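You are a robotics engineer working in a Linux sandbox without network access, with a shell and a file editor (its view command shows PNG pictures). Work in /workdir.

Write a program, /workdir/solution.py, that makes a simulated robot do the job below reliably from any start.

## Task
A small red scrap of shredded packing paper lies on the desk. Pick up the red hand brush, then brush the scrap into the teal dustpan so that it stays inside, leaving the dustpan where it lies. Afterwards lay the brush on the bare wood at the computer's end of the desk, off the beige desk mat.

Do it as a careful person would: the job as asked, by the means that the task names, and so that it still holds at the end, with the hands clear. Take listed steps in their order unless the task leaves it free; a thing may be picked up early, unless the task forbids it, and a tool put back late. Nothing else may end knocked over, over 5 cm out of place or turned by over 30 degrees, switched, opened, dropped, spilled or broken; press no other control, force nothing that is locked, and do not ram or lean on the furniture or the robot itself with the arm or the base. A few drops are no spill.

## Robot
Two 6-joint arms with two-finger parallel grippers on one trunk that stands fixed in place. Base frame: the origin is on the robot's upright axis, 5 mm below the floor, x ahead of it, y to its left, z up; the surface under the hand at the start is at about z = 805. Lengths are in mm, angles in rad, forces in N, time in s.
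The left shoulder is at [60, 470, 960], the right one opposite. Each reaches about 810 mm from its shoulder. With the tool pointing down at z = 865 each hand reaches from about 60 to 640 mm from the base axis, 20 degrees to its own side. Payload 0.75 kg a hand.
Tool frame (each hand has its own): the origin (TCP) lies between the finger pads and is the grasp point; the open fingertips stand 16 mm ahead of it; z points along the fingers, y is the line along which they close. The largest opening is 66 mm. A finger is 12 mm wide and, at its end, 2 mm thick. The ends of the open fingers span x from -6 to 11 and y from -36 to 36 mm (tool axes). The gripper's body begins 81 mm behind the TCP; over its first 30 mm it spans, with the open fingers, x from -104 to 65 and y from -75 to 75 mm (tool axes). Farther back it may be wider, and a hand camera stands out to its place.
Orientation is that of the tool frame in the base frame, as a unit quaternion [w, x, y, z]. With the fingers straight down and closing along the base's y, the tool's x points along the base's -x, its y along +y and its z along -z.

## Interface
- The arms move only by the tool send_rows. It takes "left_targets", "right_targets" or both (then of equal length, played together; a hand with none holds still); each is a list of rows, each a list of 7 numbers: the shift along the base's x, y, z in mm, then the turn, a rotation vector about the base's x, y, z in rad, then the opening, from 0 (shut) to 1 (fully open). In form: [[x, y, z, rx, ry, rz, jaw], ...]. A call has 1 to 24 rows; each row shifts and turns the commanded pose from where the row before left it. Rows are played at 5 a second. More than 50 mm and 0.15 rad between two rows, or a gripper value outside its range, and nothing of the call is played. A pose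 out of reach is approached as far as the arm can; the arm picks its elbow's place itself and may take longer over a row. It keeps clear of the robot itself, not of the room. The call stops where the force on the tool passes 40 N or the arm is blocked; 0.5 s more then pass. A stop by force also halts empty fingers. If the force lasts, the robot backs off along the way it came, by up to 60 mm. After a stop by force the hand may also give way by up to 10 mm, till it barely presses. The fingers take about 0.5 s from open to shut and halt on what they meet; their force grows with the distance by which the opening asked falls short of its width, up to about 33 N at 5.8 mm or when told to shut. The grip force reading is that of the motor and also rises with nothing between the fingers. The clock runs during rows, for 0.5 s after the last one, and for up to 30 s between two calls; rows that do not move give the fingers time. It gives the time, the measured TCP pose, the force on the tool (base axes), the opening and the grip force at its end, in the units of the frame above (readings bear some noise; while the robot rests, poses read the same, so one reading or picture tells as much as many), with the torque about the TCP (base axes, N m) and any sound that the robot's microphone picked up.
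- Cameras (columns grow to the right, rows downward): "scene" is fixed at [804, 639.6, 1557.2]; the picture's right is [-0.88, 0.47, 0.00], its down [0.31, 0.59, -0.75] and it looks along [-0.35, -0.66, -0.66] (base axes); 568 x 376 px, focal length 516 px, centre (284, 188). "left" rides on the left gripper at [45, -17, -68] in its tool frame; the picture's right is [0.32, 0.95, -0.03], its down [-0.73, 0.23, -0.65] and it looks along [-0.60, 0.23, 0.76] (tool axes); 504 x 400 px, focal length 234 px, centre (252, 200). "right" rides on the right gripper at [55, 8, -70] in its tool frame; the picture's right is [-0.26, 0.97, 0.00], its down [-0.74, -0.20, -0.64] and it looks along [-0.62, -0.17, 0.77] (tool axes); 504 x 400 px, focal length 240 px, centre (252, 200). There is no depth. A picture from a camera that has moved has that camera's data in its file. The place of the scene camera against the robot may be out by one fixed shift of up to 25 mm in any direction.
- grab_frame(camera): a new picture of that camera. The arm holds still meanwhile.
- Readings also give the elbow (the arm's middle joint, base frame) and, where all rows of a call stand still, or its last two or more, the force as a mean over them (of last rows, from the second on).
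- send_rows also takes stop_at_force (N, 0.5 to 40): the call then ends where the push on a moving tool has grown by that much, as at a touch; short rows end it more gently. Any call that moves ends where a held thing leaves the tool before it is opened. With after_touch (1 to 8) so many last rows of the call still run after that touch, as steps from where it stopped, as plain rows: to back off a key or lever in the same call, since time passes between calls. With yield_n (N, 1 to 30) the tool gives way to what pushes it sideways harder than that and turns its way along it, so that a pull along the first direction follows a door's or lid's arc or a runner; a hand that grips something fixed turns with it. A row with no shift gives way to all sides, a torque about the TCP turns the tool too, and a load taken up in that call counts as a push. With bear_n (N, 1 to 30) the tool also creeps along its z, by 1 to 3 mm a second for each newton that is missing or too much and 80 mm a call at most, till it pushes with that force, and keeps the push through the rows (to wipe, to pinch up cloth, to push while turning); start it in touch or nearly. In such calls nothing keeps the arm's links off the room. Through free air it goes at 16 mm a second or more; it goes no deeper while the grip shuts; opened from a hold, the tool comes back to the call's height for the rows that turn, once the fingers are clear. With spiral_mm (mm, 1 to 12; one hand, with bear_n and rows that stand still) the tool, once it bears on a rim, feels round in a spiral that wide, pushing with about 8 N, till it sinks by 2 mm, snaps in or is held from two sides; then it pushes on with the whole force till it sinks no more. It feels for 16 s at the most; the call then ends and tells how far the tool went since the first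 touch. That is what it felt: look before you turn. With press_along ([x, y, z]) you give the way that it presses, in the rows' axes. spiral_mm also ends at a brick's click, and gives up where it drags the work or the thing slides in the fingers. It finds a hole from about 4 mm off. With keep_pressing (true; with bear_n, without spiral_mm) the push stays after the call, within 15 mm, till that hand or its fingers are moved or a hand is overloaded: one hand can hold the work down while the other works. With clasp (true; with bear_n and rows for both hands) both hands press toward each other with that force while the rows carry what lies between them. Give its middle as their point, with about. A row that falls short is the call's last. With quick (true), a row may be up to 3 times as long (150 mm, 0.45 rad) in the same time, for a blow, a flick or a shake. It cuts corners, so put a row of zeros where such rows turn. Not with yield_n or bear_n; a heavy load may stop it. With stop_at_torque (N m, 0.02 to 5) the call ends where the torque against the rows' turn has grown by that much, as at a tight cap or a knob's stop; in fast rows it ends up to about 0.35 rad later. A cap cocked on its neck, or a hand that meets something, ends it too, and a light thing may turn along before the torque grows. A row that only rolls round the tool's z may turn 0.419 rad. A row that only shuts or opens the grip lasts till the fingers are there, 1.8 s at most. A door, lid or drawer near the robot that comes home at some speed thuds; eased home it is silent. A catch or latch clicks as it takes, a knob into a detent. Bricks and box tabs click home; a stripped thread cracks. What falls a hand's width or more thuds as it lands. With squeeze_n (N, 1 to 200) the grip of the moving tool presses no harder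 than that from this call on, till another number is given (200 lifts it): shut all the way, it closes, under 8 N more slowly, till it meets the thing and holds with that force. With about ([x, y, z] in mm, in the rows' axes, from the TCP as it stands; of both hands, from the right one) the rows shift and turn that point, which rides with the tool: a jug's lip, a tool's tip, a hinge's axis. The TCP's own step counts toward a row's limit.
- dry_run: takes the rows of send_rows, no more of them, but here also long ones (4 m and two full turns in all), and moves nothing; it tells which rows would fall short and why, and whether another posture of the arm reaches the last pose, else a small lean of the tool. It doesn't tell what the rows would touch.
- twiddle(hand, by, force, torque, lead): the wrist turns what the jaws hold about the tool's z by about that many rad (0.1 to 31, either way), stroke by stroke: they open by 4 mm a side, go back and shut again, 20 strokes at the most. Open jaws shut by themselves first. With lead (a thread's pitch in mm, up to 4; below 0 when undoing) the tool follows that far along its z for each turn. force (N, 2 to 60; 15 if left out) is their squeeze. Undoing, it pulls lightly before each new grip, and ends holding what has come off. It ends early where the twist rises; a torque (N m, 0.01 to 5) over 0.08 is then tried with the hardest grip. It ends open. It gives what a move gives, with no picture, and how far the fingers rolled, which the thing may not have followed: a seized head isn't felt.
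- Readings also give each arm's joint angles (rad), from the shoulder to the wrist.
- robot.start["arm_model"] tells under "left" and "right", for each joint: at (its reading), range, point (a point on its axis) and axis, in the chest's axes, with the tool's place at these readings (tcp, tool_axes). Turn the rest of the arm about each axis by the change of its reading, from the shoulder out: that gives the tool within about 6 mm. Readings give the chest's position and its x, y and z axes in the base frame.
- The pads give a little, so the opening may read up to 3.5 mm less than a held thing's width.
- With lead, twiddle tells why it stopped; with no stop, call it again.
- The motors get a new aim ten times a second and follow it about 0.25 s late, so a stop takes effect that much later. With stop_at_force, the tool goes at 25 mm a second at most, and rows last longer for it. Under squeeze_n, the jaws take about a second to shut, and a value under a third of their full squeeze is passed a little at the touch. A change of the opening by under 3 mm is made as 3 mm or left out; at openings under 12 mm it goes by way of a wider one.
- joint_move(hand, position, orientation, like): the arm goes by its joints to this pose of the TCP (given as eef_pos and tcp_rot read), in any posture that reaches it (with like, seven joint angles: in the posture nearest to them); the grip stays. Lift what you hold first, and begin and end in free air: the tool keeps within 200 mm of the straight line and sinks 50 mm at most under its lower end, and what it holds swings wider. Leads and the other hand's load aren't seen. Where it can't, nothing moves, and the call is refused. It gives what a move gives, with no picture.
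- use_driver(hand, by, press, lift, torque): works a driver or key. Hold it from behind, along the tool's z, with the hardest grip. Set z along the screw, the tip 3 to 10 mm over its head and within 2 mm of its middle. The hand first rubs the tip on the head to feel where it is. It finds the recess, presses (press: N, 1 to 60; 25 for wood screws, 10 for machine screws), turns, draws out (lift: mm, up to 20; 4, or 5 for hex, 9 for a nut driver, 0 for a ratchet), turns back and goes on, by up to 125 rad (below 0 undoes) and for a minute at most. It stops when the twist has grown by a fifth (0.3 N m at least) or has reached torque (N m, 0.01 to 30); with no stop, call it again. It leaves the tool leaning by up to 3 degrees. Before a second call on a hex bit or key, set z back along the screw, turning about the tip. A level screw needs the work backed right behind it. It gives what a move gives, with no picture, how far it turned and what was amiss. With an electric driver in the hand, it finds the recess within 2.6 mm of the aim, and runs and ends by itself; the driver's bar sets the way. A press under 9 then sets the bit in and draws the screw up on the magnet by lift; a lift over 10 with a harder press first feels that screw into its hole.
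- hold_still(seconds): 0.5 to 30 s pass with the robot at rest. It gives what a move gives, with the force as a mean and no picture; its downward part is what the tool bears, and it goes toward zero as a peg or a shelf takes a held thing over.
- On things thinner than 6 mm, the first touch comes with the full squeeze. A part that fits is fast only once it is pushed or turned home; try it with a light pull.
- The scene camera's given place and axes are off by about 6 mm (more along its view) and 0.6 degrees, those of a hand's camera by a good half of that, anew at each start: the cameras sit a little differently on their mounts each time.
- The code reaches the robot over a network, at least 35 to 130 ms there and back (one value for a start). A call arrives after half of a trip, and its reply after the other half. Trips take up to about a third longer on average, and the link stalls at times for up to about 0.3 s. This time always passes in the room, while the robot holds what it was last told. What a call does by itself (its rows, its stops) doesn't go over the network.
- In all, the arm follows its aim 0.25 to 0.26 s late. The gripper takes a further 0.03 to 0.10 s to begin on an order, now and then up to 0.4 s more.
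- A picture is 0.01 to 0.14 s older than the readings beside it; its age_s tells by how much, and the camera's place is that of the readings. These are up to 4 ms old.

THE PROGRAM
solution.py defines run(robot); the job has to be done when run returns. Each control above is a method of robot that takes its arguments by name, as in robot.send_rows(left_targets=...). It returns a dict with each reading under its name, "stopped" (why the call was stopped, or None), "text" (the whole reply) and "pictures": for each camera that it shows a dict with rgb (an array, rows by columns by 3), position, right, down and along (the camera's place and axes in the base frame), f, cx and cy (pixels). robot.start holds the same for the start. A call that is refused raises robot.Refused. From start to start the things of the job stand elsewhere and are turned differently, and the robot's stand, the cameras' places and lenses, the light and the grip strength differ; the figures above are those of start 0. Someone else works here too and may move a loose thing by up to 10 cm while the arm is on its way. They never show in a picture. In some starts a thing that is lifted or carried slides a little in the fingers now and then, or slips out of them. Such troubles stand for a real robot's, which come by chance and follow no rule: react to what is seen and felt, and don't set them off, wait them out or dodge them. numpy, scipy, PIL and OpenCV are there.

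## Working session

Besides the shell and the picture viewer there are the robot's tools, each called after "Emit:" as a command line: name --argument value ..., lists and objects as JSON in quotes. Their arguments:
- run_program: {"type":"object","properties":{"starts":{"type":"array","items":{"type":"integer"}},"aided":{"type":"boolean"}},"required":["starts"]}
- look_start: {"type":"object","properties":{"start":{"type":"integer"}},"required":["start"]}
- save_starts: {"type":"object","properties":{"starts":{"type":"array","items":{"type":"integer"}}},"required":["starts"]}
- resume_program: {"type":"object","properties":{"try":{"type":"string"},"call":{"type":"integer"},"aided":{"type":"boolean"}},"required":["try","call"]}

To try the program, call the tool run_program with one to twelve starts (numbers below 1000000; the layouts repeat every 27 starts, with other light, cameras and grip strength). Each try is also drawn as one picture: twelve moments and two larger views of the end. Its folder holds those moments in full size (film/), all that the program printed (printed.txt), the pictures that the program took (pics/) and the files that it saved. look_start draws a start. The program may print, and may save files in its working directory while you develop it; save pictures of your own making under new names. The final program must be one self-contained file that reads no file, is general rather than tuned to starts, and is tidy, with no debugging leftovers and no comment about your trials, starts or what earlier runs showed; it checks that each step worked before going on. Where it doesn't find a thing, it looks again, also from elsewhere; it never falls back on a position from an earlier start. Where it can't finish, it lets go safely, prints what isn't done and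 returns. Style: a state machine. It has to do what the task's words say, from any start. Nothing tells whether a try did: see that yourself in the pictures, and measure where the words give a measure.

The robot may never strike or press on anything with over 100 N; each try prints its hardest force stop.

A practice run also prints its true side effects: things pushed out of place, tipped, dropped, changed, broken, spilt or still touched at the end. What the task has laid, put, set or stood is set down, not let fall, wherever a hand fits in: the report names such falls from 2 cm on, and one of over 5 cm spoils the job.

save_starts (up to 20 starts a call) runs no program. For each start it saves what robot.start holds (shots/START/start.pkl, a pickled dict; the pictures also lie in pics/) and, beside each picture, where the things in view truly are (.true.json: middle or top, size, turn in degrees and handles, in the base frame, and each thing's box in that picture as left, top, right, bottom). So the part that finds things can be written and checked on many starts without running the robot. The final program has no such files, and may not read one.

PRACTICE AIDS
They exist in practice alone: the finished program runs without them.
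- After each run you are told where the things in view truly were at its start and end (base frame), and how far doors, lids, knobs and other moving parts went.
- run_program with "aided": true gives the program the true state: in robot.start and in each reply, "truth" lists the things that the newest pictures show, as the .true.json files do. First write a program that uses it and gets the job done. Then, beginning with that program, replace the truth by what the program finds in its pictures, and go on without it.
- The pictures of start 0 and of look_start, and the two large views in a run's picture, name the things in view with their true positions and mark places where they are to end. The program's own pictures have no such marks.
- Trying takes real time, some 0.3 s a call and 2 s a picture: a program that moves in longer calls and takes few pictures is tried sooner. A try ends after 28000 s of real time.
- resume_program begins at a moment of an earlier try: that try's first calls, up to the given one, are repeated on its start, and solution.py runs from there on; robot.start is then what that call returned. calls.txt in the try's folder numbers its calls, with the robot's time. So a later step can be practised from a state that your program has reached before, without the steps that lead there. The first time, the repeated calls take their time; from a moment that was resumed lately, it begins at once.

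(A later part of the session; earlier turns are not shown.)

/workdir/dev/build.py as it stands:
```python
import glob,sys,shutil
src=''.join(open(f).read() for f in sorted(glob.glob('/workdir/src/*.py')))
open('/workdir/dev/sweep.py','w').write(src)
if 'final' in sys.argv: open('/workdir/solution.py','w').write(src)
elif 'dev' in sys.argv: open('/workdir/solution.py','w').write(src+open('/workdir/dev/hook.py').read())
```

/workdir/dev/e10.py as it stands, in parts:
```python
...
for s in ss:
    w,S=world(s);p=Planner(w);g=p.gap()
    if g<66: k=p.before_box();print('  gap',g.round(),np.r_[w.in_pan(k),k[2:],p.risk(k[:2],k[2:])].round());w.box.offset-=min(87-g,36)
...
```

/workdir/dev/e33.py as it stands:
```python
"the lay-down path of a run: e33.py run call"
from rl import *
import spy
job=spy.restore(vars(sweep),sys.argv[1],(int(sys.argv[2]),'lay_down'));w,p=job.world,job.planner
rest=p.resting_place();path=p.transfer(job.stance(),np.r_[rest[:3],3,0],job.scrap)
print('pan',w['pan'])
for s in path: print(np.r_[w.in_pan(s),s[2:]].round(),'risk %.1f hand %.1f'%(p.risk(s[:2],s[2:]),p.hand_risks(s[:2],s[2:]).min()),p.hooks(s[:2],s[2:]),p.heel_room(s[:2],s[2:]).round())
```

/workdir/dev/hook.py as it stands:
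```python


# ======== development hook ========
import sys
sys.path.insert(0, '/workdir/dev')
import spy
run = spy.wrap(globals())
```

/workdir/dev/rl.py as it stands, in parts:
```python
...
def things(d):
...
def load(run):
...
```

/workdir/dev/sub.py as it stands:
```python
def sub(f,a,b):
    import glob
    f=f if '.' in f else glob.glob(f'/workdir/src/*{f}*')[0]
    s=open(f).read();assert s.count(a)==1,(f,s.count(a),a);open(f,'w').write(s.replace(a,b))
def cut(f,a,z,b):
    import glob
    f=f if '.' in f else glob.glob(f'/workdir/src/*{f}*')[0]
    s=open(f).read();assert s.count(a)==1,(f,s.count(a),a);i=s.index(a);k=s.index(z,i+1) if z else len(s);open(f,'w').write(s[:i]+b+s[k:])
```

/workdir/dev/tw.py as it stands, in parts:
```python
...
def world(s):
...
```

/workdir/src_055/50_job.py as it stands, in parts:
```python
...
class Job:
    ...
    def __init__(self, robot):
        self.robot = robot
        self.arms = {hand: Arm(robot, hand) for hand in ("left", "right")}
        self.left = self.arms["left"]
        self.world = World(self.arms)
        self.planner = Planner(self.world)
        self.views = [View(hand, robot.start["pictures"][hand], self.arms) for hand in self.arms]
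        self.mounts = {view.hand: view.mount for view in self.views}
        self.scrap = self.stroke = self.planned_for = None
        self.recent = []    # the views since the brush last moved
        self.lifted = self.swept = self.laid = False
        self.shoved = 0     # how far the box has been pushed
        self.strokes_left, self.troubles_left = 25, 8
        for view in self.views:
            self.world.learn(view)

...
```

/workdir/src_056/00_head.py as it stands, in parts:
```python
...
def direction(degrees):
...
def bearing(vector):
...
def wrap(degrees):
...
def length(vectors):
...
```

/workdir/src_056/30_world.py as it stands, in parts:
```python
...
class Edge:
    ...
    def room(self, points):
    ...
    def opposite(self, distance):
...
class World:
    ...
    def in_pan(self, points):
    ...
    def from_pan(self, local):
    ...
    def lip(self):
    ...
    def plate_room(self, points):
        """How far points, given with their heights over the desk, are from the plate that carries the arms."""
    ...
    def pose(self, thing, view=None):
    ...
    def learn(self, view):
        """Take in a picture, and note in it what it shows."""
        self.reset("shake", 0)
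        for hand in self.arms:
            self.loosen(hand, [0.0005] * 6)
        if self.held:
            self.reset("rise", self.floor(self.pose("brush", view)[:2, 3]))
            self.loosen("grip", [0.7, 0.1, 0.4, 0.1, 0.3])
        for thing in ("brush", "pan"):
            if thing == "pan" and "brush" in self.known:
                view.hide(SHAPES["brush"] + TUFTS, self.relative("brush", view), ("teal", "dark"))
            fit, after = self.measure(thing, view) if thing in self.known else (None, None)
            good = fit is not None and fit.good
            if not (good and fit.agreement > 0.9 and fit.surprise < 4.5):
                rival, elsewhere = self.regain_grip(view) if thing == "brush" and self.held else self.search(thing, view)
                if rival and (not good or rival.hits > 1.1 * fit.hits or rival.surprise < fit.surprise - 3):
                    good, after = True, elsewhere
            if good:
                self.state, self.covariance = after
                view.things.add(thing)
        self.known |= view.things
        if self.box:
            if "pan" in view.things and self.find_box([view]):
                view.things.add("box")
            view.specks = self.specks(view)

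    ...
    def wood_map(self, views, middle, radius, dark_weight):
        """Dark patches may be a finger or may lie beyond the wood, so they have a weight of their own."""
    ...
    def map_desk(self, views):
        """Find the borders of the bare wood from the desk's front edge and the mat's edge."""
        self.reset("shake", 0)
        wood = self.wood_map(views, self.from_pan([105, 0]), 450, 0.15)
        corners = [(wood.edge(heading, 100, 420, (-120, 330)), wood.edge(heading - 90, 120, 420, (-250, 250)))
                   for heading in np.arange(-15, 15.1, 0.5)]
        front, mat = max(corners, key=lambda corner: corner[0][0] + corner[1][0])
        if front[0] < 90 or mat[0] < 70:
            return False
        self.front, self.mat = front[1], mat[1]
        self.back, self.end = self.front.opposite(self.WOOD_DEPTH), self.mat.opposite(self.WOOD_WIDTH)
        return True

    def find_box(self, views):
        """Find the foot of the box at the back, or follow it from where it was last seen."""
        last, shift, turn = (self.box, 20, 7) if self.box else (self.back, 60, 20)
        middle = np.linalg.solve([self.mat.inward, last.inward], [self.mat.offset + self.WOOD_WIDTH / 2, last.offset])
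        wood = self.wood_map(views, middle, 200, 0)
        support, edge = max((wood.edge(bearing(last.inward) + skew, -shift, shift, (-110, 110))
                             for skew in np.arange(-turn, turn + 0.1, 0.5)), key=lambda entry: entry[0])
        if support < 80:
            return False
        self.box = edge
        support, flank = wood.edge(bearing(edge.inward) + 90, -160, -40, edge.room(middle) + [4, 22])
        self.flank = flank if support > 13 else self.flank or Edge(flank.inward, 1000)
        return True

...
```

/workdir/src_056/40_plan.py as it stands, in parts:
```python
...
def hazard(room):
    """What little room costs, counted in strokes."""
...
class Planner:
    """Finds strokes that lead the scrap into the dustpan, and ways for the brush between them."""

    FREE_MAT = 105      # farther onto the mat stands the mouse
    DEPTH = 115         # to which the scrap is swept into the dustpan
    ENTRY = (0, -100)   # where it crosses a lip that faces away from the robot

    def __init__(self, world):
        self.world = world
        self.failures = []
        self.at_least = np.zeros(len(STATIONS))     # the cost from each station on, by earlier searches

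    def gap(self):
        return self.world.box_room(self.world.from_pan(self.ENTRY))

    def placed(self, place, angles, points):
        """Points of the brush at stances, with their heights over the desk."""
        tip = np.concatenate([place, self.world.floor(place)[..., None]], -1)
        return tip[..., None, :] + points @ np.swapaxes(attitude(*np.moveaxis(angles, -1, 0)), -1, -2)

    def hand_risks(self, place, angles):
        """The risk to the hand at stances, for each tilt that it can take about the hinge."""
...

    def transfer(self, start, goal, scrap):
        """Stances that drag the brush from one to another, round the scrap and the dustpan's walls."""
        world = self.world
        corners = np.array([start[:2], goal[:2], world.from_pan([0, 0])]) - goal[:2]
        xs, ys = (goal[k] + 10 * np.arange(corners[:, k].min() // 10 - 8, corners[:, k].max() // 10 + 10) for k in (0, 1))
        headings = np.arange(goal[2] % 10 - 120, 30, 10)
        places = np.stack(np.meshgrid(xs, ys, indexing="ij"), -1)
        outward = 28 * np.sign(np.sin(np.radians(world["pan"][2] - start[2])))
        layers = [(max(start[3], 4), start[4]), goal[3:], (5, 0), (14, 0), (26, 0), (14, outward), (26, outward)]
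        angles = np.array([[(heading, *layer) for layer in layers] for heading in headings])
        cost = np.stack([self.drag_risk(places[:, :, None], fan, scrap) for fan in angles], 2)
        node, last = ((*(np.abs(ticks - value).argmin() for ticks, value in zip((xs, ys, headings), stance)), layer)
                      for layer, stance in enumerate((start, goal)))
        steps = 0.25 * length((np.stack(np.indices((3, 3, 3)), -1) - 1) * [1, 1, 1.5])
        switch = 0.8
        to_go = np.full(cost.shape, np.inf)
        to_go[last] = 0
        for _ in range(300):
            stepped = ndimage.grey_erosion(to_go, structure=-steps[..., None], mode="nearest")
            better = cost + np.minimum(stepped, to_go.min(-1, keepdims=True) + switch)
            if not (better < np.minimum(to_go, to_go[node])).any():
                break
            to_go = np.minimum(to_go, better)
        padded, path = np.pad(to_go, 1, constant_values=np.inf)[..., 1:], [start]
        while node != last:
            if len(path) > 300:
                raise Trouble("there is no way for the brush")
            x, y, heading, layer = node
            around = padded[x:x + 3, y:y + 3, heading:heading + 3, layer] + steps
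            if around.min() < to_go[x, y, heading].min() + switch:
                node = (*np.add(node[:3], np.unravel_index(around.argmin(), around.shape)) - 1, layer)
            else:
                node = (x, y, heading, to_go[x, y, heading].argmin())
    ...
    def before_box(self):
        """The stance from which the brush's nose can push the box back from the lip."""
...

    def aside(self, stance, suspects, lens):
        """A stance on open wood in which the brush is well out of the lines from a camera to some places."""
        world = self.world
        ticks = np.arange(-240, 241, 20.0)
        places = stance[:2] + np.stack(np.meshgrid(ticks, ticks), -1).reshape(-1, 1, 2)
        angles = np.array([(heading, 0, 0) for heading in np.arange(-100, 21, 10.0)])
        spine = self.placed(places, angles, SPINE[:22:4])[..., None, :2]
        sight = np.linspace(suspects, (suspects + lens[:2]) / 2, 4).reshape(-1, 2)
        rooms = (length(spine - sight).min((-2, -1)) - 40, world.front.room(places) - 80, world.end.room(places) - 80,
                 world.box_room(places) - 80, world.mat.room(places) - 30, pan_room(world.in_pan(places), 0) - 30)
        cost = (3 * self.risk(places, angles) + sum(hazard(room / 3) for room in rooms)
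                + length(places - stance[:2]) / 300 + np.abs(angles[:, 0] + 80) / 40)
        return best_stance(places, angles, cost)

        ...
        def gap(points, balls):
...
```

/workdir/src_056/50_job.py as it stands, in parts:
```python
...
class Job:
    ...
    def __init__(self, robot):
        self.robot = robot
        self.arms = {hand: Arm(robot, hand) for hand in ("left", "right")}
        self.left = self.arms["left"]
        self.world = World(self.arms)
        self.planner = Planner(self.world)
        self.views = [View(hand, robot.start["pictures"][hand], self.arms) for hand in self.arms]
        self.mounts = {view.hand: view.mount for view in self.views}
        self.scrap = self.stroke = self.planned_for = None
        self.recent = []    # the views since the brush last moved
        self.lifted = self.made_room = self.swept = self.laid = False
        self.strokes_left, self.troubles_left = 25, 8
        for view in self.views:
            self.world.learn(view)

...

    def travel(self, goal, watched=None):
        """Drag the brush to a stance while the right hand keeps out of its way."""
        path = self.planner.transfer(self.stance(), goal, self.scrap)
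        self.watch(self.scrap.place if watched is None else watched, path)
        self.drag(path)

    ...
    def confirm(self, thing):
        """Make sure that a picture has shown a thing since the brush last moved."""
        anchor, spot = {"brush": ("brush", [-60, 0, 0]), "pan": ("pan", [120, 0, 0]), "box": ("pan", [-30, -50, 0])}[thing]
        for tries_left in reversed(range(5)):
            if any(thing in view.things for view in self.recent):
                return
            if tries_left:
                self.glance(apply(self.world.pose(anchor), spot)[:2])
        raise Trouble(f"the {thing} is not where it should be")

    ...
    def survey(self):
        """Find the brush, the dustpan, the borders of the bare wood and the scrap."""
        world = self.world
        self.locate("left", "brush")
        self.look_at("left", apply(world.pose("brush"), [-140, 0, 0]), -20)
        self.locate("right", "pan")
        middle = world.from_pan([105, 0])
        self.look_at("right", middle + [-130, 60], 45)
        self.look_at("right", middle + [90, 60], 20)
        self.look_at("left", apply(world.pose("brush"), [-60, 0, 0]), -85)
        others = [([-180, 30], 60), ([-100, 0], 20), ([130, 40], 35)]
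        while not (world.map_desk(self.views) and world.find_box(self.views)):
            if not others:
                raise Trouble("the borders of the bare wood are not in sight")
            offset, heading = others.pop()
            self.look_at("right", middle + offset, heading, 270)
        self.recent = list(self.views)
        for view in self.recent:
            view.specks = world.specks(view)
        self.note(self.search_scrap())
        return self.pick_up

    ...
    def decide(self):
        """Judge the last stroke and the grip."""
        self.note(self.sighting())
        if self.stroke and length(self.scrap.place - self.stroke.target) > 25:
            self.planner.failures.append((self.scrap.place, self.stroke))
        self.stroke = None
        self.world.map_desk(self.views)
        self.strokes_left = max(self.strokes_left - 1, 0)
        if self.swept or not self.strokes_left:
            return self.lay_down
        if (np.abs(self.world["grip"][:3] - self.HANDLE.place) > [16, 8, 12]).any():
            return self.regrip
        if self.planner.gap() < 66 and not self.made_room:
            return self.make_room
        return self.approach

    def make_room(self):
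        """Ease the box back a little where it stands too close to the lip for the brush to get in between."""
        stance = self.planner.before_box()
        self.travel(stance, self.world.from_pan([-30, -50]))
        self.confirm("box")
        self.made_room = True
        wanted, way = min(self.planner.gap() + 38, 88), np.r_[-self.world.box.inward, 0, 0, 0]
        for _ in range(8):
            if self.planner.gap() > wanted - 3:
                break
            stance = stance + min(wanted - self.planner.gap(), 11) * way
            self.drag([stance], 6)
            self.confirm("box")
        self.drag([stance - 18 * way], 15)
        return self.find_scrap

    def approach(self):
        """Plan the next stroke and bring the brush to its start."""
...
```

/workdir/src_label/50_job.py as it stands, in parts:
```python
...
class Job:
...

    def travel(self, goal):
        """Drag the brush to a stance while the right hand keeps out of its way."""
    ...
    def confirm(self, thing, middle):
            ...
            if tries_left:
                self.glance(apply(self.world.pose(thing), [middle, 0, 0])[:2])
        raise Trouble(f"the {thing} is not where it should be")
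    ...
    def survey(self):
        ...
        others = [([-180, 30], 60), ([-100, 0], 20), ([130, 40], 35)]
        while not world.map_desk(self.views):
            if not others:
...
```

View /workdir/dev/m.png

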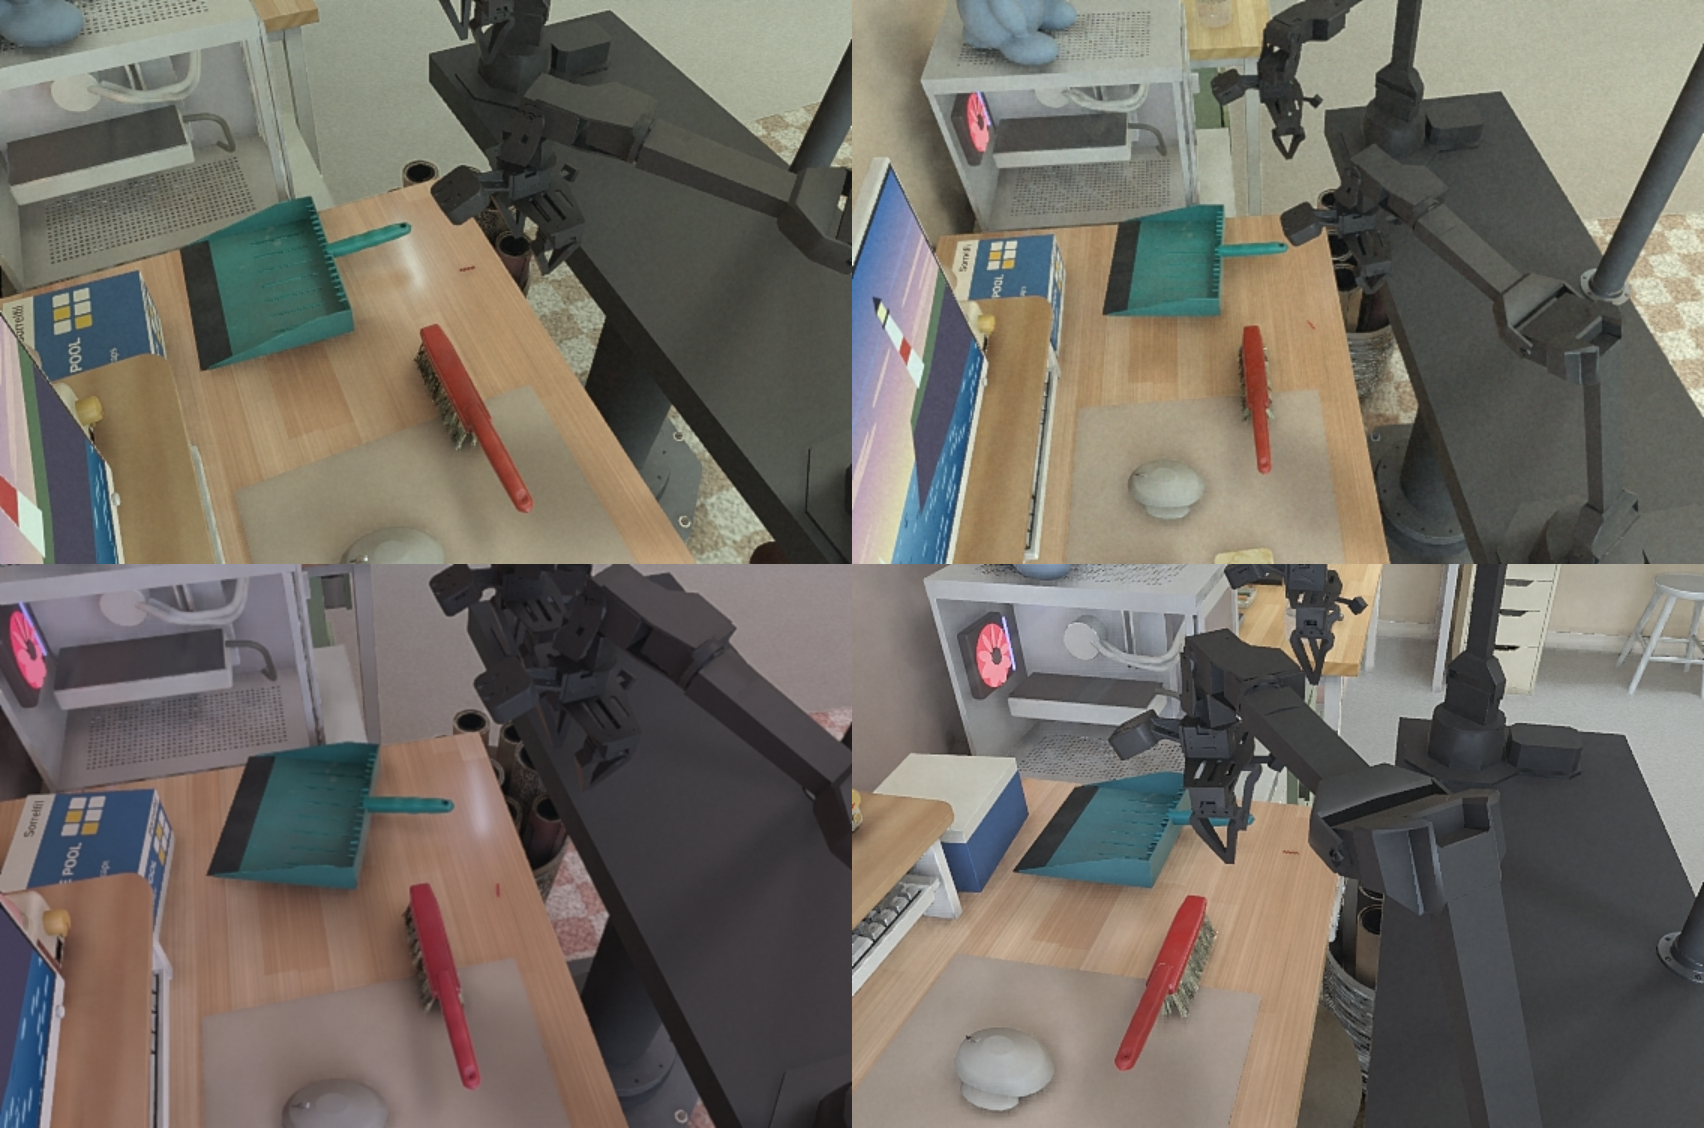

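```bash
cd /workdir/dev; python e33.py 056_start391 121 | head -30; python e28.py 056_start391 119 124; python e33.py 056_start394 136 | head -30;  python e28.py 056_start394 134 140
```

```text
pan [ 682.4 -234.8  171.1]
[ 84.  27. -66.  20.  -9.] risk 0.3 hand 0.3 False 15.0
[ 81.  23. -60.  23. -19.] risk 0.3 hand 0.3 False 16.0
[ 79.  16. -53.  26. -28.] risk 0.2 hand 0.2 False 17.0
[ 73.   9. -43.  26. -28.] risk 0.1 hand 0.1 False 17.0
[ 64.   4. -36.  26. -28.] risk 0.1 hand 0.1 False 17.0
[ 55.  -1. -33.  26. -28.] risk 0.1 hand 0.1 False 17.0
[ 46.  -9. -33.  26. -28.] risk 0.1 hand 0.1 False 17.0
[ 37. -21. -33.  26. -28.] risk 0.1 hand 0.1 False 18.0
[ 29. -29. -33.  26. -28.] risk 0.1 hand 0.1 False 16.0
[ 20. -37. -33.  26. -28.] risk 0.1 hand 0.1 False 15.0
[ 11. -45. -33.  26. -28.] risk 0.2 hand 0.1 False 11.0
[  3. -57. -36.  26. -28.] risk 0.5 hand 0.4 False 12.0
[ -3. -64. -40.  23. -19.] risk 0.5 hand 0.4 False 11.0
[ -9. -72. -43.  20.  -9.] risk 0.4 hand 0.3 False 11.0
[-14. -79. -43.  17.  -0.] risk 0.3 hand 0.1 False 9.0
[-19. -90. -43.  17.  -0.] risk 0.3 hand 0.1 False 10.0
[ -24. -101.  -40.   17.   -0.] risk 0.3 hand 0.1 False 13.0
[ -23. -111.  -33.   17.   -0.] risk 0.5 hand 0.1 False 13.0
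[ -22. -118.  -26.   16.   -9.] risk 0.4 hand 0.1 False 12.0
[ -17. -124.  -23.   15.  -19.] risk 0.4 hand 0.0 False 11.0
[ -16. -130.  -20.   14.  -28.] risk 0.4 hand 0.0 False 9.0
[ -15. -140.  -16.   14.  -28.] risk 0.3 hand 0.0 False 9.0
[ -10. -150.  -13.   14.  -28.] risk 0.1 hand 0.0 False 9.0
[  -2. -158.  -13.   14.  -28.] risk 0.0 hand 0.0 False 9.0
[   6. -164.  -13.   10.  -19.] risk 0.0 hand 0.0 False 7.0
[  14. -170.  -13.    7.   -9.] risk 0.0 hand 0.0 False 5.0
[  21. -175.  -13.    3.    0.] risk 0.0 hand 0.0 False 2.0
[  33. -183.  -13.    3.    0.] risk 0.0 hand 0.0 False 2.0
[  41. -192.  -13.    3.    0.] risk 0.0 hand 0.0 False 2.0
119 rows 9 S 75 65 108 0 old pan -8 -7 0 tip 90 30 h/p/l -74 17 1
122 rows 24 S 105 85 122 0  pan -77 -21 11 tip 35 -54 h/p/l -35 18 1
123 rows 20 S 105 86 122 0  pan -36 11 24 tip 21 -171 h/p/l -5 3 0
pan [ 666.4 -207.8 -181.2]
[ 71. -11. -61.  24. -28.] risk 0.3 hand 0.3 False 16.0
[ 65. -11. -53.  26. -28.] risk 0.2 hand 0.1 False 17.0
[ 55. -11. -43.  26. -28.] risk 0.1 hand 0.1 False 17.0
[ 45. -15. -33.  26. -28.] risk 0.1 hand 0.0 False 17.0
[ 35. -21. -26.  26. -28.] risk 0.0 hand 0.0 False 18.0
[ 26. -32. -23.  26. -28.] risk 0.0 hand 0.0 False 16.0
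[ 16. -42. -23.  26. -28.] risk 0.1 hand 0.0 False 14.0
[  6. -52. -20.  26. -28.] risk 0.1 hand 0.0 False 11.0
[ -4. -62. -13.  26. -28.] risk 0.1 hand 0.0 False 11.0
[-14. -72.  -6.  26. -28.] risk 0.2 hand 0.0 False 13.0
[-23. -83.  -3.  26. -28.] risk 0.2 hand 0.0 False 14.0
[-30. -93.  -6.  26. -28.] risk 0.5 hand 0.0 False 15.0
[ -33. -103.  -10.   26.  -28.] risk 0.5 hand 0.0 False 16.0
[ -29. -113.  -13.   26.  -28.] risk 0.3 hand 0.0 False 17.0
[ -26. -123.  -13.   26.  -28.] risk 0.1 hand 0.0 False 17.0
[ -22. -133.  -13.   26.  -28.] risk 0.1 hand 0.0 False 17.0
[ -19. -143.  -13.   26.  -28.] risk 0.1 hand 0.0 False 17.0
[ -12. -152.  -13.   26.  -28.] risk 0.1 hand 0.0 False 17.0
[  -5. -159.  -13.   18.  -19.] risk 0.0 hand 0.0 False 13.0
[   2. -166.  -13.   11.   -9.] risk 0.0 hand 0.0 False 8.0
[   9. -172.  -13.    3.    0.] risk 0.0 hand 0.0 False 2.0
[  19. -182.  -13.    3.    0.] risk 0.0 hand 0.0 False 2.0
[  29. -192.  -10.    3.    0.] risk 0.0 hand 0.0 False 2.0
[  39. -198.   -6.    3.    0.] risk 0.0 hand 0.0 False 2.0
[  49. -201.   -3.    3.    0.] risk 0.0 hand 0.0 False 2.0
134 rows 13 S 106 57 177 0 old pan 4 -8 -1 tip 87 5 h/p/l -75 17 -33
138 rows 24 S 118 63 170 0  pan -8 -29 4 tip 8 -97 h/p/l -22 17 -24
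139 rows 8 S 116 61 171 0  pan 2 -21 7 tip 25 -160 h/p/l -5 0 -4
```

```bash
cd /workdir/dev; cat > e42.py <<'E'
from rl import *
import glob
for f in sorted(glob.glob('../runs/05[2-6]*/log.pkl')):
    L=pickle.load(open(f,'rb'));T={};last=None;o=[]
    for n,d in enumerate(L):
        t=things(d);T.update(t);m=[v for k,v in t.items() if 'mouse' in k and 'centre' in v]
        if m and 'standing desk right end_top' in T:
            D=T['standing desk right end_top'];R=direction([D['yaw']+90,D['yaw']+180]).T;c=np.array(m[0]['centre'])-D['top'];p=np.r_[c[:2]@R,c[2],wrap(m[0]['yaw']-D['yaw']-90)]
            if last is None or np.abs(p-last).max()>3: o.append((n,p.round().astype(int).tolist()));last=p;sz=m[0]['size']
    if o: print(f.split('/')[2],np.round(sz),o)
E
python e42.py
```

```text
052_start272 [ 93. 119.  40.] [(0, [64, 381, 23, -102])]Traceback (most recent call last):
  File "/workdir/dev/e42.py", line 8, in <module>
    D=T['standing desk right end_top'];R=direction([D['yaw']+90,D['yaw']+180]).T;c=np.array(m[0]['centre'])-D['top'];p=np.r_[c[:2]@R,c[2],wrap(m[0]['yaw']-D['yaw']-90)]
                                                                                                                                               ~~~~^^^^^^^
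KeyError: 'yaw'
```

```bash
cd /workdir/dev; sed -i "s/and 'centre' in v\]/and 'centre' in v and 'yaw' in v]/" e42.py; python e42.py | cut -c1-200
```

```text
052_start272 [ 93. 119.  40.] [(0, [64, 381, 23, -102])]
052_start273 [ 93. 119.  40.] [(0, [62, 381, 23, -102])]
052_start283 [ 93. 119.  40.] [(0, [60, 383, 23, -102])]
052_start286 [ 93. 119.  40.] [(0, [60, 382, 23, -102])]
052_start293 [ 93. 119.  40.] [(0, [59, 382, 23, -102])]
052_start294 [ 93. 119.  40.] [(1, [60, 382, 23, -102])]
052_start295 [ 93. 119.  40.] [(0, [64, 381, 23, -102])]
052_start316 [ 93. 119.  40.] [(0, [62, 381, 23, -102])]
053_start325 [ 93. 119.  40.] [(0, [62, 382, 23, -102])]
053_start329 [ 93. 119.  40.] [(0, [63, 381, 23, -102])]
053_start330 [ 93. 119.  40.] [(0, [64, 381, 23, -102])]
053_start331 [ 93. 119.  40.] [(1, [65, 382, 23, -102])]
053_start332 [ 93. 119.  40.] [(0, [65, 381, 23, -102])]
053_start333 [ 93. 119.  40.] [(0, [65, 381, 23, -102])]
053_start334 [ 93. 119.  40.] [(1, [61, 382, 23, -102])]
053_start336 [ 93. 119.  40.] [(0, [61, 381, 23, -102])]
053_start337 [ 93. 119.  40.] [(0, [60, 382, 23, -102])]
053_start346 [ 93. 119.  40.] [(0, [64, 381, 23, -102])]
054_start353 [ 93. 119.  40.] [(0, [64, 381, 23, -102])]
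054_start354 [ 93. 119.  40.] [(1, [62, 381, 23, -102])]
054_start364 [ 93. 119.  40.] [(0, [60, 382, 23, -102])]
054_start367 [ 93. 119.  40.] [(0, [60, 382, 23, -102])]
054_start370 [ 93. 119.  40.] [(0, [62, 382, 23, -102])]
054_start374 [ 93. 119.  40.] [(2, [59, 382, 23, -102])]
054_start375 [ 93. 119.  40.] [(1, [60, 382, 23, -102])]
054_start376 [ 93. 119.  40.] [(0, [64, 381, 23, -102])]
055_start378 [ 93. 119.  40.] [(0, [64, 381, 23, -102])]
055_start382 [ 93. 119.  40.] [(0, [63, 382, 23, -102])]
055_start389 [ 93. 119.  40.] [(1, [62, 382, 23, -102])]
055_start392 [ 93. 119.  40.] [(0, [63, 381, 23, -102])]
055_start393 [ 93. 119.  40.] [(1, [65, 381, 23, -102])]
055_start395 [ 93. 119.  40.] [(0, [64, 381, 23, -102])]
055_start396 [ 93. 119.  40.] [(0, [62, 381, 23, -102])]
055_start398 [ 93. 119.  40.] [(0, [58, 382, 23, -102])]
055_start399 [ 93. 119.  40.] [(0, [59, 382, 23, -102])]
055_start404 [ 93. 119.  40.] [(0, [62, 381, 23, -102])]
056_start380 [ 93. 119.  40.] [(0, [64, 381, 23, -102])]
056_start381 [ 93. 119.  40.] [(4, [62, 381, 23, -102])]
056_start391 [ 93. 119.  40.] [(0, [60, 383, 23, -102])]
056_start394 [ 93. 119.  40.] [(0, [60, 382, 23, -102])]
056_start397 [ 93. 119.  40.] [(4, [62, 382, 23, -102])]
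056_start401 [ 93. 119.  40.] [(0, [59, 382, 23, -102])]
056_start402 [ 93. 119.  40.] [(0, [60, 381, 23, -102])]
056_start403 [ 93. 119.  40.] [(0, [64, 381, 23, -102]), (151, [39, 384, 23, -102]), (158, [16, 383, 23, -102]), (159, [10, 385, 23, -102])]
```

```bash
cd /workdir/dev; cat > e43.py <<'E'
from rl import *
L=pickle.load(open('../runs/056_start403/log.pkl','rb'));T={}
for n,d in enumerate(L):
    t=things(d);T.update(t)
    if n>133 and 'left_eef_pos' in d and ('left_targets' in d['call'][1] or any('mouse' in k for k in t)):
        D=T['standing desk right end_top'];R=direction([D['yaw']+90,D['yaw']+180]).T;f=lambda p:np.r_[(np.array(p)-D['top'])[:2]@R,p[2]-D['top'][2]].round()
        w,x,y,z=d['left_tcp_rot'];M=Rotation.from_quat([x,y,z,w]).as_matrix()
        print(n,d['t'],'L' if 'left_targets' in d['call'][1] else 'r',f(d['left_eef_pos']),M[:,2].round(2),[f(v['centre']) for k,v in t.items() if 'mouse' in k and 'yaw' in v and 'centre' in v])
E
python e43.py; grep -v '^    pic' ../runs/056_start403/spy.txt | tail -16 | cut -c1-150
```

```text
134 282.5 L [ 88. 115. 124.] [ 0.6 -0.5 -0.6] [array([ 64., 381.,  23.])]
135 288.0 r [ 88. 114. 125.] [ 0.6 -0.5 -0.6] [array([ 64., 381.,  23.])]
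136 290.6 r [ 88. 114. 125.] [ 0.6 -0.5 -0.6] [array([ 64., 381.,  23.])]
138 296.5 r [ 88. 114. 125.] [ 0.6 -0.5 -0.6] [array([ 64., 381.,  23.])]
139 298.8 r [ 88. 114. 125.] [ 0.6 -0.5 -0.6] [array([ 64., 381.,  23.])]
141 302.4 r [ 88. 114. 125.] [ 0.6 -0.5 -0.6] [array([ 64., 381.,  23.])]
143 306.1 r [ 88. 114. 125.] [ 0.6 -0.5 -0.6] [array([ 64., 381.,  23.])]
146 313.2 r [ 88. 114. 125.] [ 0.6 -0.5 -0.6] [array([ 64., 381.,  23.])]
147 318.7 L [ 81. 349.  90.] [ 0.2 -0.4 -0.9] []
148 319.5 L [ 73. 350.  90.] [ 0.2 -0.4 -0.9] []
149 322.4 L [ 32. 342.  78.] [ 0.3 -0.2 -0.9] []
152 328.9 L [ 64. 378.  62.] [ 0.2 -0.3 -0.9] [array([ 38., 384.,  23.])]
153 330.5 L [ 69. 380.  58.] [ 0.2 -0.3 -0.9] [array([ 38., 384.,  23.])]
154 331.5 L [ 69. 380.  59.] [ 0.2 -0.3 -0.9] [array([ 38., 384.,  23.])]
155 332.2 L [ 69. 380.  59.] [ 0.2 -0.3 -0.9] [array([ 38., 384.,  23.])]
156 333.0 L [ 69. 380.  58.] [ 0.2 -0.3 -0.9] [array([ 38., 385.,  23.])]
157 333.8 L [ 68. 381.  58.] [ 0.2 -0.3 -0.9] [array([ 38., 385.,  23.])]
158 335.3 L [ 69. 384.  60.] [ 0.2 -0.3 -0.9] [array([ 16., 383.,  23.])]
159 336.9 L [ 58. 389. 106.] [ 0.1 -0.3 -1. ] [array([ 10., 385.,  23.])]
160 337.7 L [ 63. 378. 118.] [ 0.1 -0.4 -0.9] [array([ 10., 385.,  23.])]
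162 339.3 L [ 70. 380.  58.] [ 0.1 -0.4 -0.9] [array([ 10., 385.,  23.])]
163 340.1 L [ 71. 380.  58.] [ 0.2 -0.4 -0.9] [array([ 10., 385.,  23.])]
164 340.9 L [ 72. 380.  58.] [ 0.2 -0.4 -0.9] [array([ 10., 385.,  23.])]
165 341.6 L [ 71. 380.  58.] [ 0.2 -0.4 -0.9] [array([ 10., 385.,  23.])]
166 343.2 L [ 71. 380.  57.] [ 0.2 -0.4 -0.9] [array([ 10., 385.,  23.])]
167 344.4 L [ 80. 362. 102.] [ 0.2 -0.3 -0.9] [array([ 10., 385.,  23.])]
169 353.1 L [-135.  115.   70.] [ 0.4  0.  -0.9] []
173 363.6 L [-139.  113.   55.] [ 0.4  0.  -0.9] []
174 364.6 L [-140.  112.   58.] [ 0.4 -0.  -0.9] []
175 365.4 L [-140.  112.   58.] [ 0.4 -0.  -0.9] []
176 366.1 L [-139.  110.   60.] [ 0.4 -0.  -0.9] []
177 367.7 L [-138.  110.   62.] [ 0.4 -0.  -0.9] []
178 369.0 L [-137.  111.  136.] [ 0.4 -0.  -0.9] []
180 370.6 L [-134.  110.  205.] [ 0.4 -0.  -0.9] []
    drag 149 to 71 -226 -58 5 0 err -3 1 0 2 0
   -> S[-30 -42]  TRUE S[-31 -40 a31 t0] dpan[-1 -9 -4] berr[11 7 z7 y-3.7] gap 33/39 grip[-255 -1 50 -3 -2] w18.0
REGRIP @151 t324
    drag 152 to 125 -220 -80 3 0 err 4 0 1 -2 -1
    drag 153 to 125 -220 -80 -2 0 err 3 5 0 1 1
TAKE_HANDLE @159 t336
    drag 167 to 97 -224 -75 10 0 err 6 0 -1 -2 0
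FIND_SCRAP @167 t344
   -> S[-30 -42]  TRUE S[-31 -40 a31 t0] dpan[-1 -9 -4] berr[4 0 z0 y0.5] gap 34/39 grip[-252 -1 58 0 0] w19.0
APPROACH @168 t344
    plan 64.7 0.4s | phi-112/-88 h-64 p2-14 r50 ->[115 -24] +0
LAY_DOWN @168 t344
    drag 169 to 109 -210 0 3 0 err 0 10 0 0 4
    drag 173 to 109 -210 0 -2 0 err 0 9 1 1 3
INSPECT @178 t369
   -> S[-32 -40]  TRUE S[-31 -40 a31 t0] dpan[-1 -9 -4] berr[114 141 z-26 y77.8] gap 35/39 
```

```bash
cd /workdir
diff src_055/40_plan.py src/40_plan.py; diff src_055/10_arm.py src/10_arm.py
```

```text
99a100,102
>     def gap(self):
>         return self.world.box_room(self.world.from_pan(self.ENTRY))
> 
115c118
<                  world.plate_room(tcp) - 40, world.shelf.room(corners).min(-1))
---
>                  world.plate_room(tcp) - 40, world.back.room(corners).min(-1) - world.OVERHANG)
125c128
<     def risk(self, place, angles, trailing=False):
---
>     def risk(self, place, angles, slant=0.0):
128c131,132
<         Bristles that trail sideways ride a little way up the dustpan's walls, most easily at their low front.
---
>         Bristles that move at a slant to the brush trail, and so ride a little way up the
>         dustpan's walls. If they also move backward, they only do so where the walls are low.
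137c141,143
<         ride = np.multiply.outer(trailing, bristle) * np.clip(33 - 0.25 * local[..., 0], 9, 15)
---
>         slant = np.abs(slant)[..., None]
>         ride = (bristle & (80 < slant) & (slant < 130)) * np.clip(33 - 0.25 * local[..., 0], 9, 15)
>         ride *= (slant < 95) | (local[..., 0] < 80)
209d214
<         trailing = (lean != 0) & (np.abs(strokes.slant) > 80)
212c217
<         order = np.lexsort((strokes.risk + self.risk(places[[0, 6, -1]], angles[[0, 6, -1]], trailing).max(0), outcome))
---
>         order = np.lexsort((strokes.risk + self.risk(places[[0, 6, -1]], angles[[0, 6, -1]], strokes.slant).max(0), outcome))
216c221
<         strokes.risk += self.risk(places, angles, trailing[promising]).max(0) + 4 * on_heel
---
>         strokes.risk += self.risk(places, angles, strokes.slant).max(0) + 4 * on_heel
280c285
<         """Whether the bristles may hook behind the top of the ramp: steep ones do, unless they lean toward the lip."""
---
>         """Whether the bristles may hook behind the top of the ramp. They slide over it if they slope well toward the lip."""
283,285c288,291
<         outward = lean * np.sin(np.radians(self.world["pan"][2] - heading))
<         steep = (depth > 0) & (depth < 65) & (np.abs(across) < 122) & (pitch > 6) & (outward < 19)
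<         return steep | (self.heel_room(place, angles) < 1)
---
>         inward = wrap(heading - self.world["pan"][2])
>         bent = (attitude(inward, pitch, lean) @ attitude(0, 0, -40 * np.sign(inward)))[..., 2]
>         slides = (-bent[..., 0] > 1.9 * bent[..., 2]) | (pitch <= 6) & (np.abs(inward) < 95)
>         return (depth > 0) & (depth < 65) & (np.abs(across) < 122) & ~slides | (self.heel_room(place, angles) < 1)
331,338c337,342
<     def shove(self, distance):
<         """Two stances between which the brush's nose pushes the box back from the lip."""
<         world, way = self.world, -self.world.back.inward
<         places = world.from_pan(self.ENTRY) + np.arange(10, 50, 2.0)[:, None, None] * way
<         angles = np.array([(bearing(way) + skew, pitch, 0) for skew in range(-20, 21, 5) for pitch in (12, 15, 18, 21)])
<         start = best_stance(places, angles, self.risk(places, angles))
<         room = world.box_room(self.placed(start[:2], start[2:], STOCK)).min()
<         return start, start + np.r_[(room + distance) * way, 0, 0, 0]
---
>     def before_box(self):
>         """The stance from which the brush's nose can push the box back from the lip."""
>         world, heading = self.world, bearing(-self.world.box.inward)
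>         places = world.from_pan([0, -145]) + np.arange(-30, 50, 2.0)[:, None, None] * direction(heading)
>         angles = np.array([(heading + skew, pitch, 0) for skew in range(-15, 16, 5) for pitch in (6, 12, 18, 24)])
>         return best_stance(places, angles, self.risk(places, angles) + world.box_room(places) / 30 + np.abs(angles[:, 0] - heading) / 30)
349c353
<                  world.back.room(places) - 80, world.mat.room(places) - 30, pan_room(world.in_pan(places), 0) - 30)
---
>                  world.box_room(places) - 80, world.mat.room(places) - 30, pan_room(world.in_pan(places), 0) - 30)
364c368
<                  world.end.room(body) - 45, world.back.room(body) - 40)
---
>                  world.end.room(body) - 45, world.back.room(body) - 40, world.box_room(body) - 35)
395c399
<                  (world.end.room(bulk) + 45 - radii).min(1), (world.shelf.room(bulk) - radii).min(1),
---
>                  (world.end.room(bulk) + 45 - radii).min(1), (world.back.room(bulk) - world.OVERHANG - radii).min(1),
```

```bash
cd /workdir/dev; cat > p1.py <<'E'
from sub import *
# no more pushing of the box
cut('job','    def make_room(self):','    def approach(self):','')
sub('job','''        if self.planner.gap() < 66 and not self.made_room:
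            return self.make_room
''','')
sub('job','self.lifted = self.made_room = self.swept','self.lifted = self.swept')
sub('job','''        anchor, spot = {"brush": ("brush", [-60, 0, 0]), "pan": ("pan", [120, 0, 0]), "box": ("pan", [-30, -50, 0])}[thing]
''','''        spot = {"brush": [-60, 0, 0], "pan": [120, 0, 0]}[thing]
''')
sub('job','self.world.pose(anchor)','self.world.pose(thing)')
sub('job','def travel(self, goal, watched=None):','def travel(self, goal):')
sub('job','self.scrap.place if watched is None else watched','self.scrap.place')
sub('job','while not (world.map_desk(self.views) and world.find_box(self.views)):','while not world.map_desk(self.views):')
cut('plan','    def before_box(self):','    def aside(','')
cut('plan','    def gap(self):','    def placed(','')
sub('plan','''    ENTRY = (0, -100)   # where it crosses a lip that faces away from the robot
''','')
sub('world','''            if "pan" in view.things and self.find_box([view]):
                view.things.add("box")
''','')
sub('world','''self.mat.opposite(self.WOOD_WIDTH)
        return True
''','''self.mat.opposite(self.WOOD_WIDTH)
        return self.find_box(views)
''')
cut('world','        """Find the foot of the box at the back, or','        if support < 80:','''        """Find the foot of the box at the back."""
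        middle = np.linalg.solve([self.mat.inward, self.back.inward], [self.mat.offset + self.WOOD_WIDTH / 2, self.back.offset])
        wood = self.wood_map(views, middle, 200, 0)
        support, edge = max((wood.edge(bearing(self.back.inward) + skew, -60, 60, (-110, 110))
                             for skew in np.arange(-20, 20.1, 0.5)), key=lambda entry: entry[0])
''')
# the fingers keep off the mouse
sub('plan','''                 world.plate_room(tcp) - 40, world.back''','''                 np.max([world.mat.room(tcp) + self.FREE_MAT - 30, 210 - world.front.room(tcp), tcp[..., 2] - 80], 0),
                 world.plate_room(tcp) - 40, world.back''')
# leaving the dustpan
cut('plan','        """Whether the bristles may hook behind','        return (depth > 0) & (depth < 65)','''        """Whether the bristles may hook behind the top of the ramp. Sideways they slide over it, if low or leaning toward the lip."""
        heading, pitch, lean = np.moveaxis(angles, -1, 0)
        depth, across = np.moveaxis(self.world.in_pan(place), -1, 0)
        inward = wrap(heading - self.world["pan"][2])
        slides = ((pitch <= 6) | (-lean * np.sin(np.radians(inward)) > 19)) & (np.abs(inward) < 100)
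''')
sub('plan','''    def transfer(self, start, goal, scrap):
        """Stances that drag the brush from one to another, round the scrap and the dustpan's walls."""
''','''    def transfer(self, start, goal, scrap):
        """Stances that lead the brush from one to another. It leaves a dustpan that faces away over the side wall."""
        depth, across = self.world.in_pan(np.array([start, goal])).T
        inside = (depth > 36) & (depth < 200) & (np.abs(across) < 122)
        if inside[0] and not inside[1] and abs(wrap(self.world["pan"][2])) > 135:
            brink, beyond, lowered = self.over_wall(scrap)
            return [*self.way_round(start, brink, scrap), beyond, lowered, *self.way_round(lowered, goal, scrap)]
        return self.way_round(start, goal, scrap)

    def over_wall(self, scrap):
        """Stances that draw the brush backward over the side wall. It hangs so steeply that it hardly pulls on the dustpan."""
        def stances(depth, heading):
            brink = self.world.from_pan([depth, -85])
            return np.array([[*brink - way * direction(heading), heading, pitch, 0] for way, pitch in ((0, 50), (85, 50), (95, 14))])

        def cost(choice):
            way = np.linspace(*stances(*choice)[:2], 8)
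            return (self.hand_risks(way[0, :2], way[0, 2:]).min() + hazard(length(way[:, :2] - scrap.place).min() - 30)
                    + choice[0] / 50 + choice[1] / 30)

        return stances(*min(itertools.product((70, 100, 130), range(-85, -34, 5)), key=cost))

    def way_round(self, start, goal, scrap):
        """Stances that drag the brush from one to another, round the scrap and the dustpan's walls."""
''')
E
python p1.py; sed -i "s/;g=p.gap()//; /before_box/d" e10.py; python build.py dev; python e33.py 056_start391 121 | head -30; python e33.py 056_start394 136 | head -20; cat e40.py
```

```text
pan [ 682.4 -234.8  171.1]
[ 92.  25. -71.  23.  -0.] risk 0.2 hand 0.2 False 17.0
[ 94.  20. -68.  26.   0.] risk 0.2 hand 0.2 False 19.0
[ 96.  10. -62.  26.   0.] risk 0.2 hand 0.2 False 19.0
[ 94.  -0. -58.  26.   0.] risk 0.1 hand 0.1 False 19.0
[ 92. -11. -55.  26.   0.] risk 0.1 hand 0.1 False 19.0
[ 90. -21. -55.  26.   0.] risk 0.1 hand 0.1 False 19.0
[ 95. -30. -58.  26.   0.] risk 0.2 hand 0.1 False 19.0
[ 99. -37. -62.  34.   0.] risk 0.2 hand 0.2 False 24.0
[101. -43. -65.  42.   0.] risk 0.3 hand 0.3 False 29.0
[ 95. -51. -65.  50.   0.] risk 0.7 hand 0.7 False 33.0
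[ 87. -62. -65.  50.   0.] risk 0.7 hand 0.7 False 33.0
[ 78. -74. -65.  50.   0.] risk 0.7 hand 0.7 False 33.0
[ 70. -85. -65.  50.   0.] risk 1.1 hand 0.7 False 33.0
[ 117. -156.  -65.   50.    0.] risk 18.1 hand 0.1 False 33.0
[ 123. -164.  -65.   14.    0.] risk 0.0 hand 0.0 False 10.0
[ 115. -169.  -57.   10.    0.] risk 0.0 hand 0.0 False 8.0
[ 108. -172.  -50.    7.    0.] risk 0.0 hand 0.0 False 5.0
[ 102. -176.  -43.    3.    0.] risk 0.0 hand 0.0 False 2.0
[  93. -184.  -33.    3.    0.] risk 0.0 hand 0.0 False 2.0
[  85. -195.  -23.    3.    0.] risk 0.0 hand 0.0 False 2.0
[  77. -207.  -13.    3.    0.] risk 0.0 hand 0.0 False 2.0
[  68. -218.   -3.    3.    0.] risk 0.0 hand 0.0 False 2.0
pan [ 666.4 -207.8 -181.2]
[ 70. -17. -65.  24.  -9.] risk 0.2 hand 0.1 False 17.0
[ 69. -25. -63.  26.   0.] risk 0.1 hand 0.1 False 19.0
[ 69. -35. -60.  26.   0.] risk 0.1 hand 0.1 False 19.0
[ 69. -45. -57.  26.   0.] risk 0.2 hand 0.1 False 19.0
[ 69. -52. -53.  34.   0.] risk 0.1 hand 0.1 False 24.0
[ 73. -58. -53.  42.   0.] risk 0.2 hand 0.2 False 29.0
[ 73. -65. -57.  50.   0.] risk 0.4 hand 0.4 False 33.0
[ 73. -75. -63.  50.   0.] risk 0.4 hand 0.4 False 33.0
[ 70. -85. -70.  50.   0.] risk 0.7 hand 0.4 False 33.0
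[ 101. -164.  -70.   50.    0.] risk 5.0 hand 0.1 False 33.0
[ 104. -174.  -70.   14.    0.] risk 0.0 hand 0.0 False 10.0
[ 101. -178.  -62.   14.    0.] risk 0.0 hand 0.0 False 10.0
[  99. -180.  -56.   10.    0.] risk 0.0 hand 0.0 False 8.0
[  95. -180.  -50.    7.    0.] risk 0.0 hand 0.0 False 5.0
[  89. -180.  -43.    3.    0.] risk 0.0 hand 0.0 False 2.0
[  79. -181.  -33.    3.    0.] risk 0.0 hand 0.0 False 2.0
[  69. -184.  -23.    3.    0.] risk 0.0 hand 0.0 False 2.0
[  59. -191.  -13.    3.    0.] risk 0.0 hand 0.0 False 2.0
[  49. -201.   -3.    3.    0.] risk 0.0 hand 0.0 False 2.0
"replay logs through the present filter; box errors in the pan's frame"
from sn import *
import glob,time
def one(f):
    L=pickle.load(open(f,'rb'));name=f.split('/')[-2];T={};t0=time.process_time()
    for d in L[::-1]: T.update(things(d))
    class F: start=L[0]
    job=Job(F);w=job.world;A=job.left;closed=False;out=[];N=0
    def err():
        B=w.pose('pan')@np.linalg.inv(true_pan(T))@true_box(T);c=apply(B,[[0,100,0],[0,-100,0]]);return '%d,%d,%d'%(*(w.box.room(c)-4).round(),max(-99,w.flank.room(c[1])))
    for n,d in enumerate(L[1:110],1):
        _,k=d['call'];t=things(d);T.update(t)
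        if 'pic' in d:
            v=View(d['cam'],d['pic'],job.arms);job.views.append(v);w.learn(v);N+=1
            if 'box' in v.things and 'keycap box' in T: out.append('%d:'%n+err())
            continue
        for h,a in job.arms.items():
            a.read(d)
            for row in k.get(h+'_targets',[]): a.jaw=row[6]
        if A.jaw==0 and not w.mat:
            if not(w.map_desk(job.views) and w.find_box(job.views)): out.insert(0,'NOMAP %s'%bool(w.mat));break
            out.append(str(edge_errs(w,T)[:4])+(err() if 'keycap box' in T else ''))
        if not w.held and 15<A.width<26:
            t=(np.linalg.inv(w.pose('brush'))@w.tool('left',A.joints))[:3,3];w.reset('grip',[t[0],0,t[2],0,0]);w.held=True
        if closed and A.jaw==1:
            if w.held: Q=w.pose('brush');w.held=False;w.reset('brush',[*Q[:2,3],bearing(Q[:,0]),0])
            w.loosen('brush',[30,30,5,1])
        closed=A.jaw==0
    return '%s %d/%d %.1fs '%(name[9:],len(out)-1,N,(time.process_time()-t0)/N)+' '.join(out[:1]+out[1::2]+[str(w.map_desk(job.views[:6]+job.views[-10:]) and edge_errs(w,T)[:4])])
if __name__=='__main__':
    from multiprocessing import Pool
    print('\n'.join(Pool(2).map(one,sorted(sum((glob.glob(f'/workdir/runs/{a}*/log.pkl') for a in sys.argv[1:]),[])),1)))
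```

```bash
cd /workdir/dev; python - <<'E'
from sub import *
sub('plan','((0, 50), (85, 50), (95, 14))','((0, 50), (98, 50), (104, 14))')
E
python build.py dev; timeout 500 python e10.py 3 30 13 23 25 16
```

```text
3 57.7 7.5s [410. -62.] | phi100/100 h-58 p6-6 r0.3 >300,-178 a126 | phi0/0 h-5 p12-12 r0.9 >38,-178 a90 | phi8/8 h-44 p12-12 r0.9 >-15,-146 a50 | phi-22/-22 h-66 p12-12 r6.4 >-22,-84 a28 | phi-88/-88 h-67 p2-14 r38.6 >115,-8 a28
30 57.7 7.8s [410. -62.] | phi100/100 h-58 p6-6 r0.3 >300,-178 a126 | phi0/0 h-5 p12-12 r0.9 >38,-178 a90 | phi8/8 h-44 p12-12 r0.9 >-15,-146 a50 | phi-22/-22 h-66 p12-12 r6.4 >-22,-84 a28 | phi-88/-88 h-67 p2-14 r38.6 >115,-8 a28
13 21.0 19.2s [ 381. -144.] | phi88/88 h-82 p4-4 r0.0 >255,-178 a107 | phi0/0 h-13 p12-12 r1.0 >-15,-160 a86 | phi-22/-22 h-67 p12-12 r5.8 >-32,-66 a32 | phi-88/-88 h-71 p2-14 r3.8 >38,-24 a32 | phi-112/-88 h-31 p6-6 r1.0 >84,24 a158
23 32.7 26.4s [ 413. -102.] | phi88/88 h-83 p10-10 r0.6 >255,-178 a117 | phi0/0 h-27 p12-12 r1.5 >-15,-146 a83 | phi-77/-77 h-34 p17-17 r11.5 >-15,-24 a83 | phi-100/-100 h-69 p4-4 r9.1 >98,45 a131
25 47.8 6.5s [398.  -4.] | phi88/88 h-37 p6-6 r1.1 >255,-178 a142 | phi0/0 h-6 p12-12 r1.8 >-15,-146 a83 | phi-22/-22 h-68 p12-12 r20.7 >-15,24 a22 | phi-124/-100 h-65 p2-14 r10.4 >84,8 a22
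16 16.9 15.1s [ 346. -239.] | phi8/8 h-49 p12-12 r0.7 >255,-160 a40 | phi8/8 h-8 p12-12 r1.2 >-22,-160 a82 | phi-15/-15 h-70 p12-12 r2.1 >-32,-45 a19 | phi-88/-88 h-74 p2-14 r6.2 >84,-8 a19
```

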